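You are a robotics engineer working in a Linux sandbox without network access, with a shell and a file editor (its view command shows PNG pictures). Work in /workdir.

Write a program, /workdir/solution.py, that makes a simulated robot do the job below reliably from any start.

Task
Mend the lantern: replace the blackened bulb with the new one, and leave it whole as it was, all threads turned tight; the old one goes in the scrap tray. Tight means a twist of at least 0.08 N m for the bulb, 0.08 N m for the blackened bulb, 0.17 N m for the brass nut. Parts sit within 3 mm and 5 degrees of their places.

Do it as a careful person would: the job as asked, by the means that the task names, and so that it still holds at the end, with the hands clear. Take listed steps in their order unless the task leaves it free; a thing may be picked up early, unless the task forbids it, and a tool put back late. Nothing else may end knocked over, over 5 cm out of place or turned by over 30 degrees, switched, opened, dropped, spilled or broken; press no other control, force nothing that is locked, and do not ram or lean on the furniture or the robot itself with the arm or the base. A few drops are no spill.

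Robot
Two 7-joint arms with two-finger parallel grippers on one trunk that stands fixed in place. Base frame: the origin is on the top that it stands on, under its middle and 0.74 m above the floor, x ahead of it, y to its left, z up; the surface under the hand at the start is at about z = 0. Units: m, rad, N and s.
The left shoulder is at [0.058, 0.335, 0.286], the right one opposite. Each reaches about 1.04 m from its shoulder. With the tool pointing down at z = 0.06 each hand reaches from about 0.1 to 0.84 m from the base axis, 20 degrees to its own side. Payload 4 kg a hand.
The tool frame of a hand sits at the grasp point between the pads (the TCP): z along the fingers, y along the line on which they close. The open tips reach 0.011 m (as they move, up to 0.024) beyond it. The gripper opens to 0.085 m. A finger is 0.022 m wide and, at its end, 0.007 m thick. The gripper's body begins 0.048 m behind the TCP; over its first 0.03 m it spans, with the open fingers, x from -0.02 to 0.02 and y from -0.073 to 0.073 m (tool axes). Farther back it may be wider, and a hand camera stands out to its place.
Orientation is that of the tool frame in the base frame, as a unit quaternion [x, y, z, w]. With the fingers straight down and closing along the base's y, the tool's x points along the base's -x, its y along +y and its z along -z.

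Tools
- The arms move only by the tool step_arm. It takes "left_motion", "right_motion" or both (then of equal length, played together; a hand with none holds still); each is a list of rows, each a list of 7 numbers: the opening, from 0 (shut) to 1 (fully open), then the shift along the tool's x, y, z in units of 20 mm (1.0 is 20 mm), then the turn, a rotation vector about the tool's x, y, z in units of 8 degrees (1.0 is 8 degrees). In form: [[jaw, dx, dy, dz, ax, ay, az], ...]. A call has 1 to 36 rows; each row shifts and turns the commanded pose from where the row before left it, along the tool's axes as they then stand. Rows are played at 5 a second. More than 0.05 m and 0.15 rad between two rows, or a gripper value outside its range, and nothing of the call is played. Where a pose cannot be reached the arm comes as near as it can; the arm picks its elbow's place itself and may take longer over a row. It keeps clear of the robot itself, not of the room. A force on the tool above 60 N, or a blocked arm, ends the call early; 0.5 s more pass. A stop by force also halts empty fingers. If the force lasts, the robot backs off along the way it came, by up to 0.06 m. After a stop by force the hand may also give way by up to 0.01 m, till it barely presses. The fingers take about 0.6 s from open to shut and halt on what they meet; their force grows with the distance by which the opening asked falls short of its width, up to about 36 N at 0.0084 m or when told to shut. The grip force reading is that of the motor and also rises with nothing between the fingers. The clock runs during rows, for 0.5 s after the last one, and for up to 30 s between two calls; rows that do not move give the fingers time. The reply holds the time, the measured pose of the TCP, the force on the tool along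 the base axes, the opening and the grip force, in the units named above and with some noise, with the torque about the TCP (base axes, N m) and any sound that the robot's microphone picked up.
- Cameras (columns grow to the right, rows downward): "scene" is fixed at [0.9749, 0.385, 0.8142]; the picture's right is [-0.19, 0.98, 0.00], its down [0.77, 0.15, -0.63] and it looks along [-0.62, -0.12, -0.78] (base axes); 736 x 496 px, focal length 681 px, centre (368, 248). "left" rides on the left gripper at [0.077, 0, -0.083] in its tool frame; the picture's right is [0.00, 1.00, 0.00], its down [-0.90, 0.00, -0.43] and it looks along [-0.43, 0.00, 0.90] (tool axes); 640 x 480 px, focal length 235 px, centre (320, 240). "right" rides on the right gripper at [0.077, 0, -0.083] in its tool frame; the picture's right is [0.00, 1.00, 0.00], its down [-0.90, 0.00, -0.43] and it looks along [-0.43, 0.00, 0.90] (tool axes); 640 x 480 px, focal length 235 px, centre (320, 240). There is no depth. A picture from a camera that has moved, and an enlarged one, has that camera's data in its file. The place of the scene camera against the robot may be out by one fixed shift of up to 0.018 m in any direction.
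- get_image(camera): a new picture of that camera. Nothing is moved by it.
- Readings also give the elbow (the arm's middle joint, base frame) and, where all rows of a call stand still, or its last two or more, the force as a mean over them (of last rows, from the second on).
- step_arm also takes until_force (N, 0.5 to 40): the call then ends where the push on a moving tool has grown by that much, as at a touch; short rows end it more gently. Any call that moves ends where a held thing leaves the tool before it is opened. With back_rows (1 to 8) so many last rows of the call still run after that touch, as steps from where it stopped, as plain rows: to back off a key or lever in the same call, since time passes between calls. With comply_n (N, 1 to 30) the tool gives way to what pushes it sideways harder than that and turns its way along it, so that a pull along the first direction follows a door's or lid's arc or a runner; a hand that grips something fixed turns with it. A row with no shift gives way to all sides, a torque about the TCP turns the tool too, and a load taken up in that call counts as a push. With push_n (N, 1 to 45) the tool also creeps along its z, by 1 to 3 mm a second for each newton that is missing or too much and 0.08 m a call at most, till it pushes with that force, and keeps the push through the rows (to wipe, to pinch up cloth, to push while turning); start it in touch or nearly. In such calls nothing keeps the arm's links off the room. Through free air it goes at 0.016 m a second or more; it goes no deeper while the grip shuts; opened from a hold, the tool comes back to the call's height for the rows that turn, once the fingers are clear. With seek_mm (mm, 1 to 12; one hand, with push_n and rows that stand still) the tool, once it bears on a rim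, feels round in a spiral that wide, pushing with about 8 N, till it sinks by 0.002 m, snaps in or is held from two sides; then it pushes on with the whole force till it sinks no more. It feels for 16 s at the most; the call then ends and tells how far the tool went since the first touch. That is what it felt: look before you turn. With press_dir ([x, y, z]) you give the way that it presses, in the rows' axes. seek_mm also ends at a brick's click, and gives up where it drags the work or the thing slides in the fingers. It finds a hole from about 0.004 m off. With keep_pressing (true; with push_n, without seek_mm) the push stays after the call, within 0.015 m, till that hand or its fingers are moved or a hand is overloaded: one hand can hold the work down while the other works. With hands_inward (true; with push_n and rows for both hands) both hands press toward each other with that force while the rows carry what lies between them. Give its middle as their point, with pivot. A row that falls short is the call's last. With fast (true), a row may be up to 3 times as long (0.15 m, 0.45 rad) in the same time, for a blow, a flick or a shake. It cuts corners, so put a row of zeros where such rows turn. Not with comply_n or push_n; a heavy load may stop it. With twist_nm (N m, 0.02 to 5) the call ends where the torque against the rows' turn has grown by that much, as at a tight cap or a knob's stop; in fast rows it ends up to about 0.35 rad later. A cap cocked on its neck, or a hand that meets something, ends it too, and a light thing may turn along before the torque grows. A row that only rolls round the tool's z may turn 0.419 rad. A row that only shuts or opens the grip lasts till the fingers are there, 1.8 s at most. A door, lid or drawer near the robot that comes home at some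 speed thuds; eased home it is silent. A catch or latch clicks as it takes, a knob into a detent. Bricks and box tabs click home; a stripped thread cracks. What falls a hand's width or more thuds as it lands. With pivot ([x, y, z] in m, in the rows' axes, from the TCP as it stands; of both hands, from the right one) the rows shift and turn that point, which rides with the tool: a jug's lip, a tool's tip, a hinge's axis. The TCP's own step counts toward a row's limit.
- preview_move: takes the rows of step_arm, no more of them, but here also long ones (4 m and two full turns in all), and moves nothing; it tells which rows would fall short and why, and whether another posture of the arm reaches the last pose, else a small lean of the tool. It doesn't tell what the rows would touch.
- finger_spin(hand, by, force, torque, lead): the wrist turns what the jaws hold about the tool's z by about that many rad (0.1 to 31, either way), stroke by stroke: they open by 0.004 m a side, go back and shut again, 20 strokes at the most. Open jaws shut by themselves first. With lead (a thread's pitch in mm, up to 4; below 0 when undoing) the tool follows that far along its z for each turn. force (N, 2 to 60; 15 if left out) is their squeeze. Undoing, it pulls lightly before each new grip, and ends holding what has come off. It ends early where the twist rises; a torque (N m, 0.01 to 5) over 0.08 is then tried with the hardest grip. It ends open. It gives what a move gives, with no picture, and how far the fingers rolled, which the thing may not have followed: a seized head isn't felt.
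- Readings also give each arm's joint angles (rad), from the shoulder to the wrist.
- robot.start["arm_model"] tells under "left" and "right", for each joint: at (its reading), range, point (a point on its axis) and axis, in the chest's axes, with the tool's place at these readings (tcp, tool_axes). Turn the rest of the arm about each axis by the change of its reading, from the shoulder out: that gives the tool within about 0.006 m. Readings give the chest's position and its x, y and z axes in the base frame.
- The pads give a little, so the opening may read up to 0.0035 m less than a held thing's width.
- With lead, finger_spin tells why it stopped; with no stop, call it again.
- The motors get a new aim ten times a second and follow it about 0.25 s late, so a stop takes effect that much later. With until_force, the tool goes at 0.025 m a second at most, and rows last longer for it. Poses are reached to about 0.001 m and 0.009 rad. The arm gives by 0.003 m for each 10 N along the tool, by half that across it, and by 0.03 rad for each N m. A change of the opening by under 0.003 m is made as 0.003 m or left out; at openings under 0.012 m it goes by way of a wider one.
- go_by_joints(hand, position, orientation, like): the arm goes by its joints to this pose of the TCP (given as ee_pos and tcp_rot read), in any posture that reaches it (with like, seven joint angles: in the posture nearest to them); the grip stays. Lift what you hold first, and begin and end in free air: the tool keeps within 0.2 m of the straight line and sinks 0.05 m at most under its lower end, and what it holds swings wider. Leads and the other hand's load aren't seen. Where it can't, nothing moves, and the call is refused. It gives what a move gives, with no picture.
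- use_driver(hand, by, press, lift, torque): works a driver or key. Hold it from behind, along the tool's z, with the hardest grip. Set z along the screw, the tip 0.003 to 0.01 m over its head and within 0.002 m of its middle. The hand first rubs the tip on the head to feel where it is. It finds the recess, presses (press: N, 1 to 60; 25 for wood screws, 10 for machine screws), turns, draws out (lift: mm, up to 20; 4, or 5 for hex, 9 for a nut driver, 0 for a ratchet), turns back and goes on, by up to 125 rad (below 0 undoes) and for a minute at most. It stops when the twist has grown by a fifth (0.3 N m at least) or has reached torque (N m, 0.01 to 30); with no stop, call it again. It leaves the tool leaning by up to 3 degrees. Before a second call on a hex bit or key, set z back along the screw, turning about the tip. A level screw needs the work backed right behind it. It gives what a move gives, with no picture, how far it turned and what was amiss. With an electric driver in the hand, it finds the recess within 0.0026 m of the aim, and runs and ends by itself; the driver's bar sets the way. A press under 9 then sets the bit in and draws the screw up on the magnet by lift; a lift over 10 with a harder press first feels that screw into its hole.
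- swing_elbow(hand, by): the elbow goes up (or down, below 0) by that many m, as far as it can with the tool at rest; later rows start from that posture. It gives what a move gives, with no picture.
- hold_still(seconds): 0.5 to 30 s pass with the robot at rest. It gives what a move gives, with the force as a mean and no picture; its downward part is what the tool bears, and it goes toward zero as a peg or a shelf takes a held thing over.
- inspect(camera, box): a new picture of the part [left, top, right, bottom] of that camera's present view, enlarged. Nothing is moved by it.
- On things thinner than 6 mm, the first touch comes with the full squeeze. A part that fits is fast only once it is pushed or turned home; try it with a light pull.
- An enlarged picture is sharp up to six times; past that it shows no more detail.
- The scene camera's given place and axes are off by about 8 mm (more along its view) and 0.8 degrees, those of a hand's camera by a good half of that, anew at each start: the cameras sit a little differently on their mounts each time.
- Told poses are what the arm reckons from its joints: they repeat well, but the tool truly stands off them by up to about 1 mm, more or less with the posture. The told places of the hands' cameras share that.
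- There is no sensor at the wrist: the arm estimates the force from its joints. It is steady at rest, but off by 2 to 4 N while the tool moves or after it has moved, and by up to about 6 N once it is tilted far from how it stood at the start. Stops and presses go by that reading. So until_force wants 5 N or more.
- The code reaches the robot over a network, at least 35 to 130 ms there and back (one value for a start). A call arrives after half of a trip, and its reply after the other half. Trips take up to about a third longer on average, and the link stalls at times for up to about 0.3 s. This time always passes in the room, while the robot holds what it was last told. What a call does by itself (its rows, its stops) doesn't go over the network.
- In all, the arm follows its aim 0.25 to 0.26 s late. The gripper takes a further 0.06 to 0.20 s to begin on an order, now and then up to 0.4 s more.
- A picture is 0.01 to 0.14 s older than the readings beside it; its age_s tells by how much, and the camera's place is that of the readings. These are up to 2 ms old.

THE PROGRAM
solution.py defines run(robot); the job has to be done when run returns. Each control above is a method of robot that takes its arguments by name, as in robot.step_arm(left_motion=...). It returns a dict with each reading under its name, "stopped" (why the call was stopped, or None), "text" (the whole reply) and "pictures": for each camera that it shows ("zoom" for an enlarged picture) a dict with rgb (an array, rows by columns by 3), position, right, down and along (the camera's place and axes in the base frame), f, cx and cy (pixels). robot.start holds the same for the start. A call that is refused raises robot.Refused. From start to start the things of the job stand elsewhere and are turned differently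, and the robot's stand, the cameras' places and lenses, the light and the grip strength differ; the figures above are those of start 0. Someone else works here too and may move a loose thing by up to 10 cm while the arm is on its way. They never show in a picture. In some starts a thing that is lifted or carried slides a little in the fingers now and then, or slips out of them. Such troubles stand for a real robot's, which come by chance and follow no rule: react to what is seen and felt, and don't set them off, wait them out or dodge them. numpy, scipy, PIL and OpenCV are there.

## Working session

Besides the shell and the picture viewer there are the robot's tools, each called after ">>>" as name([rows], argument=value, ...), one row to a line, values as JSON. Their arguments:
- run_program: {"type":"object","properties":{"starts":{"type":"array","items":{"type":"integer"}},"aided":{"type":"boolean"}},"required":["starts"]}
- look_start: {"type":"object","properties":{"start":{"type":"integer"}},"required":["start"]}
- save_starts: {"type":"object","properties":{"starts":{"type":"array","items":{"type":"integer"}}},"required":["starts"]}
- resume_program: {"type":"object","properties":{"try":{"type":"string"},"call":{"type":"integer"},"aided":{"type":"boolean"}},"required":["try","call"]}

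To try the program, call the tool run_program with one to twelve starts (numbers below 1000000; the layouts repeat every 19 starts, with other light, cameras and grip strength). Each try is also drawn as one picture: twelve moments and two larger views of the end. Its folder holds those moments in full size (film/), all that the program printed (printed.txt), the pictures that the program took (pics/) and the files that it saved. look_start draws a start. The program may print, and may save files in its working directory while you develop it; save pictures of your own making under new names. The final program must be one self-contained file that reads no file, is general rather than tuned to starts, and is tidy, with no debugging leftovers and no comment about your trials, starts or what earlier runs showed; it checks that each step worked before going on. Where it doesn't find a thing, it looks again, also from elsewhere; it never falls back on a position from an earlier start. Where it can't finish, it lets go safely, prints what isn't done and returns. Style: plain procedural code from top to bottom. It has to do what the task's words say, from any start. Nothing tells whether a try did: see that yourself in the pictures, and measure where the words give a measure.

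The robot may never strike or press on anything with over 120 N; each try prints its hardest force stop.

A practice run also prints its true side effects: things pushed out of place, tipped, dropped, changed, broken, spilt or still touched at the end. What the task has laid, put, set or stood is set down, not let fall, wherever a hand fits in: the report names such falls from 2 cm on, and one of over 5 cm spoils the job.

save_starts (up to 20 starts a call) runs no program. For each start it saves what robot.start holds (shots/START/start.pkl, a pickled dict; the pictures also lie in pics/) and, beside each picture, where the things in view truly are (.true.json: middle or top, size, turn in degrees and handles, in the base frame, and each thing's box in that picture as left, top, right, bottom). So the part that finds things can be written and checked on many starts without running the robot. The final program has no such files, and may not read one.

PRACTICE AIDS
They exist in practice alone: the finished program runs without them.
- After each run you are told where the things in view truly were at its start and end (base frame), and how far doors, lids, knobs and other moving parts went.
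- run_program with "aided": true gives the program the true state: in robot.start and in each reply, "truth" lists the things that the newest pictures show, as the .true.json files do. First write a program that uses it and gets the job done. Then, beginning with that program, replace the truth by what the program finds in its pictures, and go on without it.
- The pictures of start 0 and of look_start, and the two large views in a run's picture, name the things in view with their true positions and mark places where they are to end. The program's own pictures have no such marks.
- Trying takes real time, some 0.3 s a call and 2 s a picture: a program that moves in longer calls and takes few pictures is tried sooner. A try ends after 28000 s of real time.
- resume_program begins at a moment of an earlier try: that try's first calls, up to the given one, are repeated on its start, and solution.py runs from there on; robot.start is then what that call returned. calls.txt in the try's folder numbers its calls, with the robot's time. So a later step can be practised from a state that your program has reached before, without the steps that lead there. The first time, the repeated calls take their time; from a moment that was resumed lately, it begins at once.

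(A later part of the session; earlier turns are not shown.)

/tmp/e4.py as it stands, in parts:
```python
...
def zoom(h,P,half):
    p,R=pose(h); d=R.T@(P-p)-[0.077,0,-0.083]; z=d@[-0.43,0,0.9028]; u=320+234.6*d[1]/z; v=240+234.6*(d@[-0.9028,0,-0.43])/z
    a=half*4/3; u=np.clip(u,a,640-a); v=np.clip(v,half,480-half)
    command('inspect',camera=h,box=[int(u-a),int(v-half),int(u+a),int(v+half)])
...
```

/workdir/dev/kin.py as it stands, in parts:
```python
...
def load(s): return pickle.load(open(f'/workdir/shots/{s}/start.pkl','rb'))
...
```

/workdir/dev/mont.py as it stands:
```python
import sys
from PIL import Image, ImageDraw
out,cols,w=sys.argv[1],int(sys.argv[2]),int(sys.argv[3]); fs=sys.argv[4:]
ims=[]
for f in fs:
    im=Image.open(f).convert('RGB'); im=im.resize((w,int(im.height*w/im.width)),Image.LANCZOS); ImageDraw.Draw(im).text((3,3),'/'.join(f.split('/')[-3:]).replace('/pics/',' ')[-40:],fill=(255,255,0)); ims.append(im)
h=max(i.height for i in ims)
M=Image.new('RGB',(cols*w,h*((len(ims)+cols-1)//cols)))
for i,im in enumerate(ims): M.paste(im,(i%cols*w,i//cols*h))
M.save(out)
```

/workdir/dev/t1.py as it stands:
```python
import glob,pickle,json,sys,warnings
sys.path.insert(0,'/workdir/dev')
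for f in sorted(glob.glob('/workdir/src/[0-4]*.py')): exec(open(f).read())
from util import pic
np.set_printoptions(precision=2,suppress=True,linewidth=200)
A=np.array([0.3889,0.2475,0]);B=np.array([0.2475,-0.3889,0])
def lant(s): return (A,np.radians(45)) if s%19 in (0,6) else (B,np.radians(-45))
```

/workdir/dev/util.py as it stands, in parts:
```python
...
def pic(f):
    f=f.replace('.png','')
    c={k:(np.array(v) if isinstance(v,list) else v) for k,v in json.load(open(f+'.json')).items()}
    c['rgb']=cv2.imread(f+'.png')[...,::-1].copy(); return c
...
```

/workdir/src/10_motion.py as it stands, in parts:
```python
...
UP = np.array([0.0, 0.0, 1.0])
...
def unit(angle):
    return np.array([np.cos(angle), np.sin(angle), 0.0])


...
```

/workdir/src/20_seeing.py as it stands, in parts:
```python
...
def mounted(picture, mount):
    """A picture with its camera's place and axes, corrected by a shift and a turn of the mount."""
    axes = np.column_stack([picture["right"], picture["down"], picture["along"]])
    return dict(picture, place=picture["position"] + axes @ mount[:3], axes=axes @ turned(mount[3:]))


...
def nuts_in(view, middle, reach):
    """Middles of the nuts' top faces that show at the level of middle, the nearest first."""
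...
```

View /workdir/start0/pics/000_scene.png

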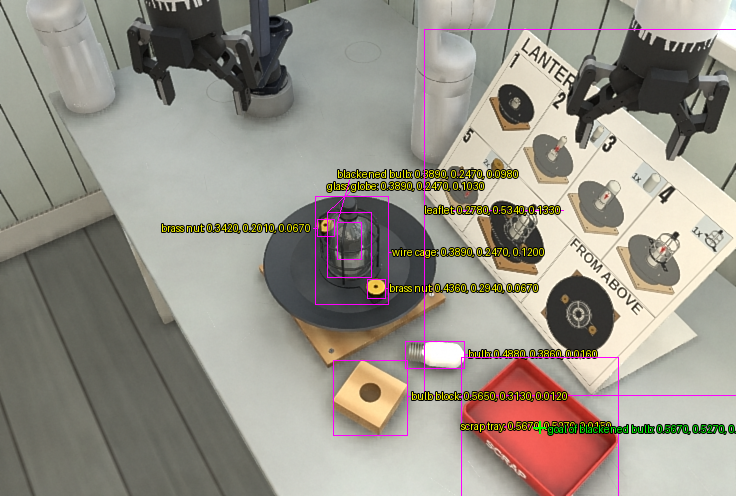

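```bash
cd /workdir; python3 dev/mont.py /tmp/m.png 3 600 runs/011_start20/pics/{006,009,013}_right.png runs/011_start25/pics/{006,009,013}_left.png runs/011_start20/pics/000_{scene,right,left}.png; cat runs/011_start34/log.txt | cut -c1-260 | sed -n 14,30p
```

```text
job r t41.1 [ 202.6 -574.7   29.1] y-269.2 l0.1 F[0.5, 0.5, 1.1] Mz-0.08 w50.5/0
set_opening<job r t42.4 [ 202.6 -574.6   29.1] y-269.2 l0.1 F[0.4, 0.4, 1.0] Mz-0.08 w26.2/0
job r t43.3 [ 202.7 -574.7   49.1] y-269.2 l0.2 F[0.4, -0.7, -0.1] Mz-0.01 w26.2/0
job r t44.3 [ 203.3 -574.9   88.9] y-269.2 l0.2 F[0.5, 1.1, -0.6] Mz0.18 w26.2/0
job r t45.1 [ 224.6 -595.9   88.8] y-269.2 l0.3 F[0.4, -1.1, 0.5] Mz0.05 w26.2/0
job r t45.9 [ 203.  -575.    88.9] y-269.2 l0.3 F[1.0, 0.4, 0.4] Mz0.08 w26.2/0
job r t47.2 [ 203.5 -575.2  188.8] y-269.2 l0.2 F[-0.4, 0.2, -0.1] Mz0.11 w26.2/0
job r t48.6 [ 275.1 -645.5  188.7] y-269.2 l0.3 F[-0.3, -0.3, 0.1] Mz0.00 w26.2/0
job r t49.8 [ 204.  -574.7  188. ] y-269.2 l0.3 F[1.3, -0.3, 0.3] Mz0.12 w26.2/0
job r t51.2 [ 274.5 -646.   188.4] y-269.2 l0.3 F[0.1, -0.2, 0.6] Mz0.12 w26.2/0
job r t52.4 [ 203.6 -574.3  187.8] y-269.2 l0.2 F[0.1, -0.3, 0.9] Mz0.15 w26.2/0
job r t53.6 [ 203.1 -575.    87.6] y-269.2 l0.2 F[0.7, 0.6, 1.1] Mz0.12 w26.2/0
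job r t54.5 [ 202.7 -575.3   48.1] y-269.1 l0.3 F[0.5, 0.3, 1.3] Mz0.04 w26.2/0
job r t56.2 [ 202.5 -574.8   24. ] y-269.2 l0.1 F[0.5, -0.2, 1.9] Mz0.10 w26.2/0
set_opening<job r t57.4 [ 202.6 -574.9   24. ] y-269.2 l0.1 F[0.4, 0.1, 1.6] Mz0.07 w50.5/0
job r t58.6 [ 202.9 -575.2  129.6] y-269.2 l0.2 F[1.3, -0.1, -0.4] Mz0.08 w50.5/0
travel<job r t64.9 [ 151.8 -482.2  129.9] y-250.9 l0.3 F[1.0, 0.5, -0.3] Mz-0.04 w50.5/0
```

View /tmp/m.png

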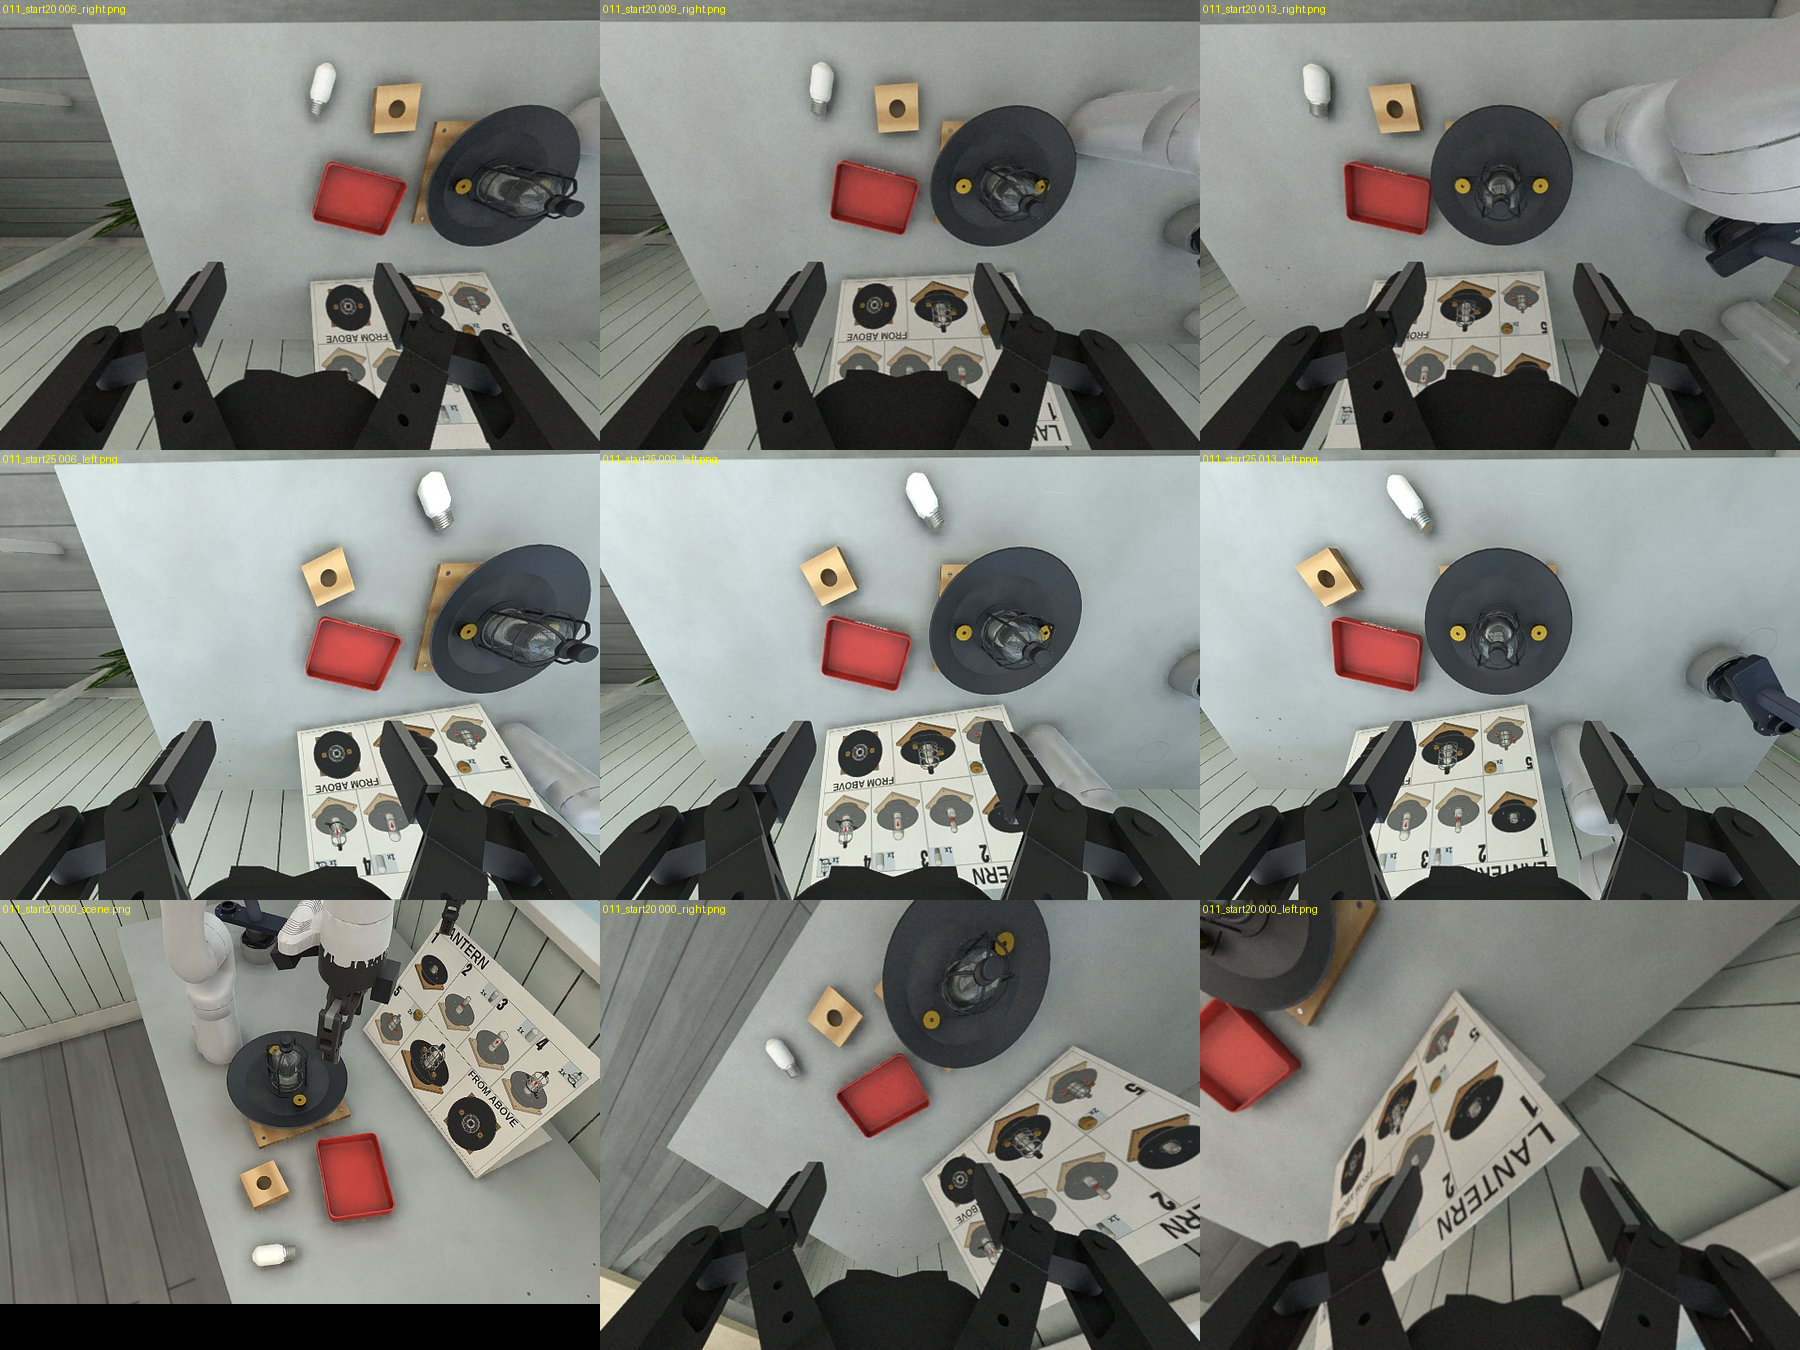

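```bash
cd /workdir/runs/007_start0/pics; python3 /workdir/dev/mont.py /tmp/m.png 4 450 146_left.png 147_zoom.png 152_zoom.png 154_left.png 155_zoom.png 157_zoom.png 159_zoom.png 163_zoom.png 164_zoom.png 169_zoom.png 171_left.png 172_zoom.png 174_zoom.png 176_zoom.png 178_zoom.png 184_zoom.png
```

```text
(no output)
```

View /tmp/m.png

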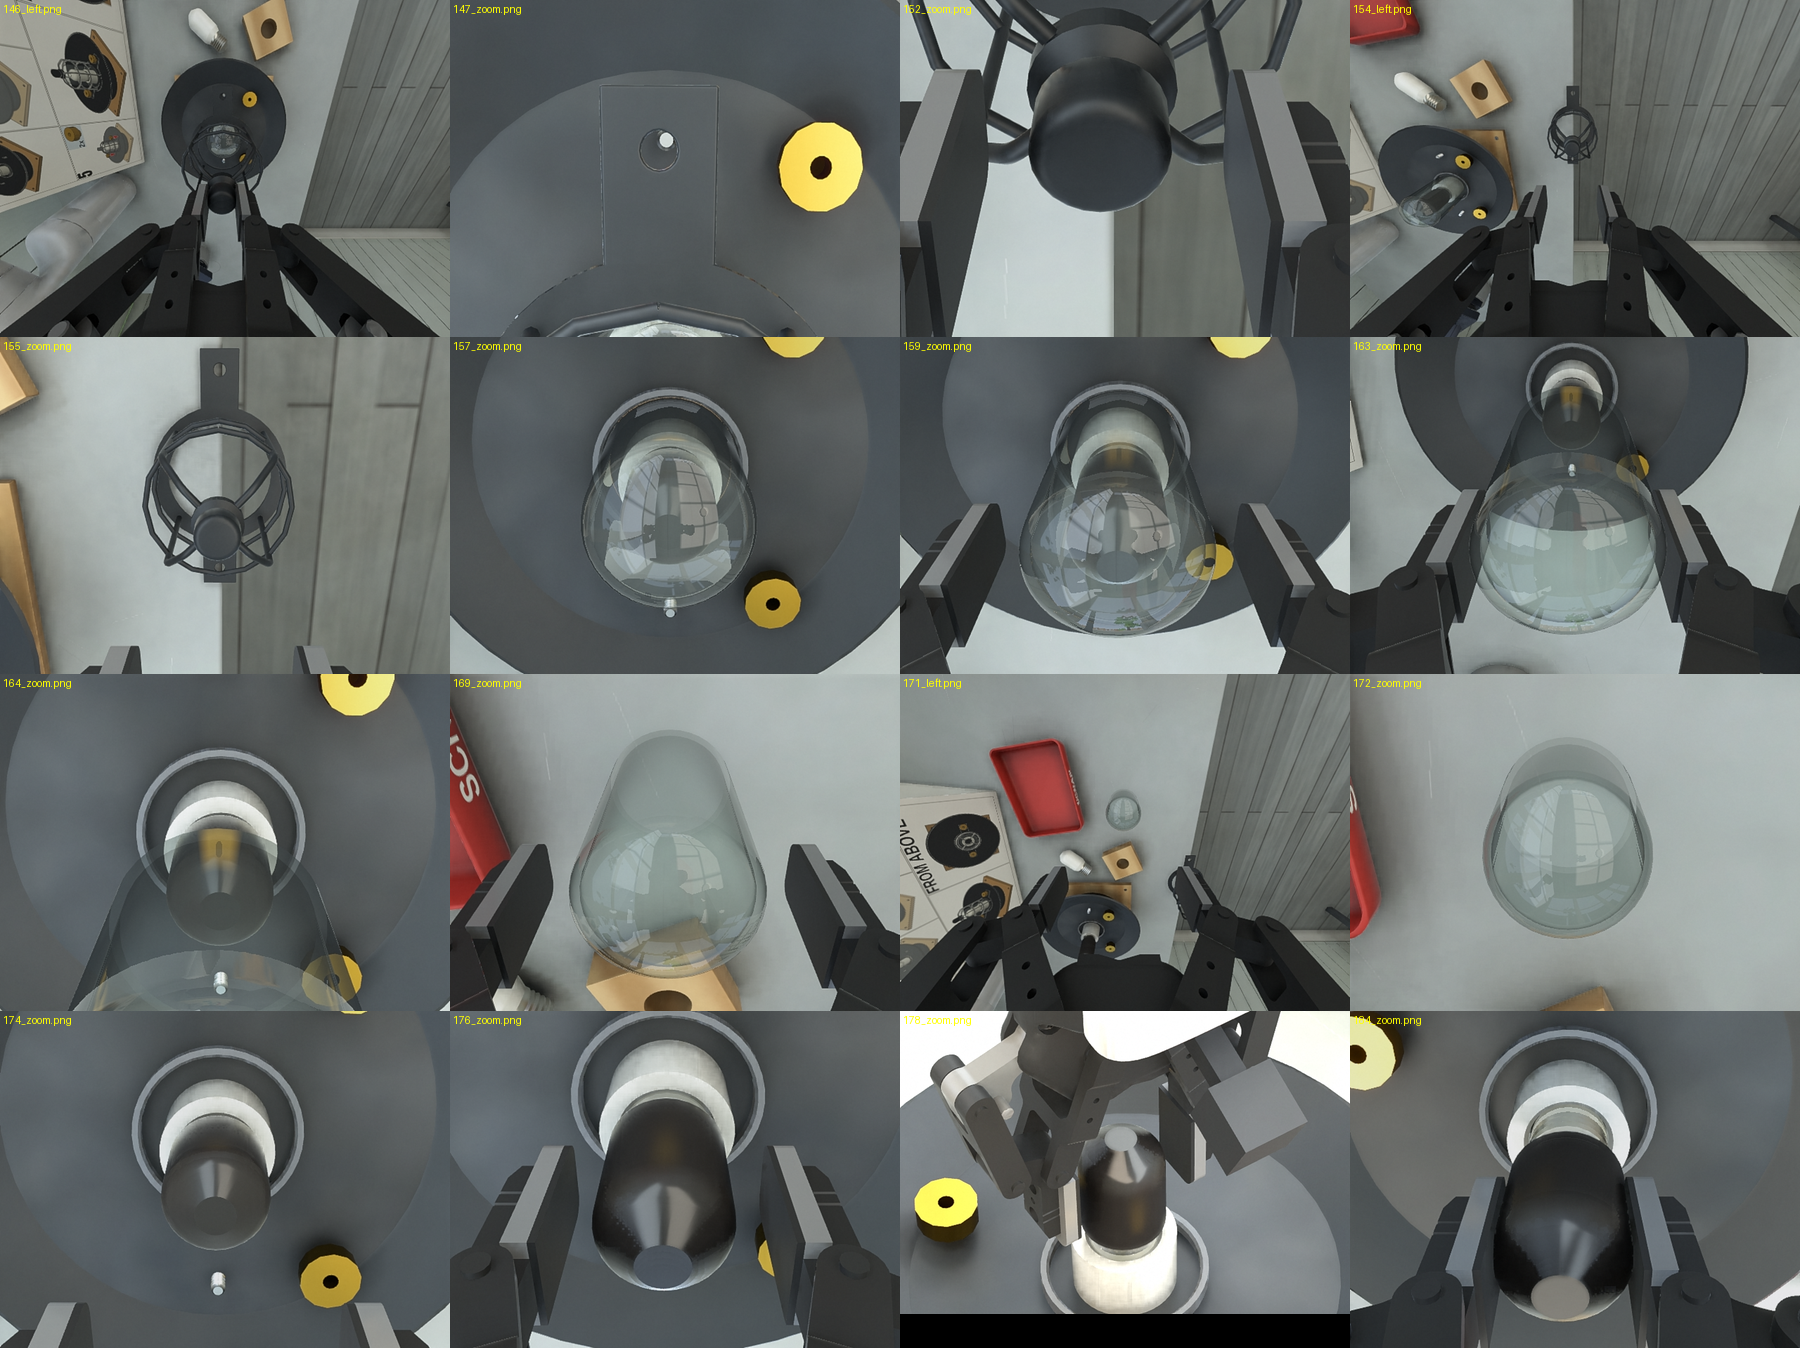

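```bash
cd /workdir; grep -h -i "spin\|thread" runs/007_start0/log.txt runs/007_start0/printed.txt runs/007_start0/calls.txt 2>/dev/null | cut -c1-400 | head; grep -rh "left the tool" runs/*/log.txt runs/*/printed.txt | cut -c1-300 | head -3; ls /tmp/*.py; cat > /tmp/t.py <<'E'
exec(open('/workdir/dev/t1.py').read())
for d in sorted(glob.glob('/workdir/runs/011_start*')):
    s=int(d.split('start')[1]); C,al=lant(s); fs=sorted(glob.glob(d+'/pics/*zoom.png'))
    out=[]
    for f in fs[-2:]:
        v=mounted(pic(f),np.zeros(6)); r=nuts_in(v,C+0.066*unit(al)+UP*0.075,0.03)
        if r: out.append((round(r[0][1]*1000,3),round(v['place'][2]-0.075,3),v['rgb'].shape))
    print(s,out)
st=pickle.load(open('/workdir/shots/0/start.pkl','rb')); print(st.keys()); print({k:v for k,v in st['pictures']['left'].items() if k!='rgb'}); print(st['arm_model']['right'])
E
python3 /tmp/t.py
```

```text
spin l t517.2 p[0.3889, 0.2474, 0.1339] yaw -135.4 tilt 1.0 F[-0.6, 1.2, -0.3] M[-0.11, -0.28, 0.0] w0.0479 0 q[0.45, 0.339, 0.246, 2.108, -0.099, 0.717, -0.918] fingers rolled: -12.566|strokes: 6 [([0.389, 0.247, 0.105], 45.0, 0)]
spin l t559.9 p[0.3894, 0.2461, 0.143] yaw 14.9 tilt 1.0 F[-0.8, 1.0, -1.9] M[-0.26, -0.16, -0.11] w0.0323 36 q[1.087, 0.51, 1.154, 2.112, -0.585, 0.904, -2.995] STOP it has come off its thread and is still held fingers rolled: -8.901|strokes: 4 [([0.389, 0.247, 0.114], -164.0, 2)]
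152 517.2 s finger_spin
154 559.9 s finger_spin
move r t215.7 p[0.2817, -0.4519, 0.2142] yaw 134.7 tilt 0.2 F[2.3, 0.3, -0.2] M[-0.04, 0.75, -0.05] w0.0000 30 q[-0.356, -0.009, 0.15, 2.199, 0.003, 0.955, -0.286] STOP stopped in row 4 (right hand): the held thing left the tool; the commanded pose is now the measured one [([0.248, -0.389, 0.12], -4
move r t233.5 p[0.2787, -0.3928, 0.1636] yaw 133.4 tilt 11.5 F[12.7, -6.7, 7.0] M[-0.25, 0.35, 0.33] w0.0551 0 q[-0.251, 0.185, 0.031, 2.22, 0.002, 0.939, -0.543] STOP stopped in row 5 (right hand): the held thing left the tool; the commanded pose is now the measured one [([0.243, -0.384, 0.106], -4
move r t220.7 p[0.2765, -0.4512, 0.2186] yaw 134.8 tilt 0.2 F[-1.4, 0.7, -0.1] M[-0.18, -0.2, -0.08] w0.0000 30 q[-0.204, -0.035, 0.307, 2.208, 0.009, 0.969, -0.283] STOP stopped in row 4 (right hand): the held thing left the tool; the commanded pose is now the measured one [([0.247, -0.389, 0.12], 
/tmp/a.py
/tmp/b.py
/tmp/e1.py
/tmp/e2.py
/tmp/e3.py
/tmp/e4.py
/tmp/t.py
20 [(np.float64(11.746), np.float64(0.164), (480, 640, 3)), (np.float64(11.481), np.float64(0.113), (480, 640, 3))]
22 [(np.float64(11.939), np.float64(0.163), (480, 640, 3)), (np.float64(11.769), np.float64(0.114), (480, 640, 3))]
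23 [(np.float64(12.419), np.float64(0.164), (480, 640, 3)), (np.float64(12.416), np.float64(0.113), (480, 640, 3))]
25 [(np.float64(12.725), np.float64(0.162), (480, 640, 3)), (np.float64(12.828), np.float64(0.112), (480, 640, 3))]
26 [(np.float64(11.693), np.float64(0.162), (480, 640, 3)), (np.float64(11.4), np.float64(0.113), (480, 640, 3))]
28 [(np.float64(12.267), np.float64(0.162), (480, 640, 3)), (np.float64(12.188), np.float64(0.113), (480, 640, 3))]
29 [(np.float64(13.005), np.float64(0.163), (480, 640, 3)), (np.float64(13.284), np.float64(0.114), (480, 640, 3))]
30 [(np.float64(12.316), np.float64(0.162), (480, 640, 3)), (np.float64(12.272), np.float64(0.113), (480, 640, 3))]
31 [(np.float64(12.843), np.float64(0.163), (480, 640, 3)), (np.float64(13.05), np.float64(0.113), (480, 640, 3))]
34 []
35 [(np.float64(12.533), np.float64(0.162), (480, 640, 3)), (np.float64(12.609), np.float64(0.113), (480, 640, 3))]
37 [(np.float64(12.639), np.float64(0.165), (480, 640, 3)), (np.float64(12.76), np.float64(0.113), (480, 640, 3))]
dict_keys(['stopped', 'text', 'clock', 'left_ee_pos', 'left_tcp_rot', 'left_force', 'left_moment', 'left_gripper_width', 'left_finger_force', 'left_joint angles', 'left_elbow', 'right_ee_pos', 'right_tcp_rot', 'right_force', 'right_moment', 'right_gripper_width', 'right_finger_force', 'right_joint angles', 'right_elbow', 'chest position', 'chest axes', 'pictures', 'arm_model'])
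{'position': array([0.29, 0.55, 0.41]), 'right': array([-0.,  1., -0.]), 'down': array([0.9 , 0.  , 0.43]), 'along': array([ 0.43, -0.  , -0.9 ]), 'f': 234.6, 'cx': 320.0, 'cy': 240.0, 'age_s': 0.022}
{'at': [0.91351, 0.48136, 0.00628, 1.23569, -0.00297, 1.42401, 2.23455], 'range': [[-3.05433, 3.05433], [-2.19911, 2.19911], [-3.05433, 3.05433], [0.03491, 2.53073], [-3.05433, 3.05433], [-2.04204, 2.04204], [-3.05433, 3.05433]], 'point': [[0.06, -0.33, -0.1283], [0.0643, -0.3333, 0.0], [0.1288, -0.2601, 0.1865], [0.1833, -0.179, 0.3729], [0.3053, -0.0126, 0.3425], [0.3697, 0.0701, 0.3271], [0.3696, 0.0702, 0.1596]], 'axis': [[0.0, 0.0, 1.0], [-0.7916, 0.611, 0.0], [-0.2829, -0.3666, -0.8863], [-0.7882, 0.6154, -0.0029], [-0.6092, -0.7795, 0.1458], [-0.7879, 0.6158, 0.0], [-0.0002, -0.0004, 1.0]], 'slides': [False, False, False, False, False, False, False], 'tcp': [0.3696, 0.0703, 0.0176], 'tool_axes': [[-1.0, -0.0003, -0.0002], [-0.0003, 1.0, 0.0004], [0.0002, 0.0004, -1.0]]}
```

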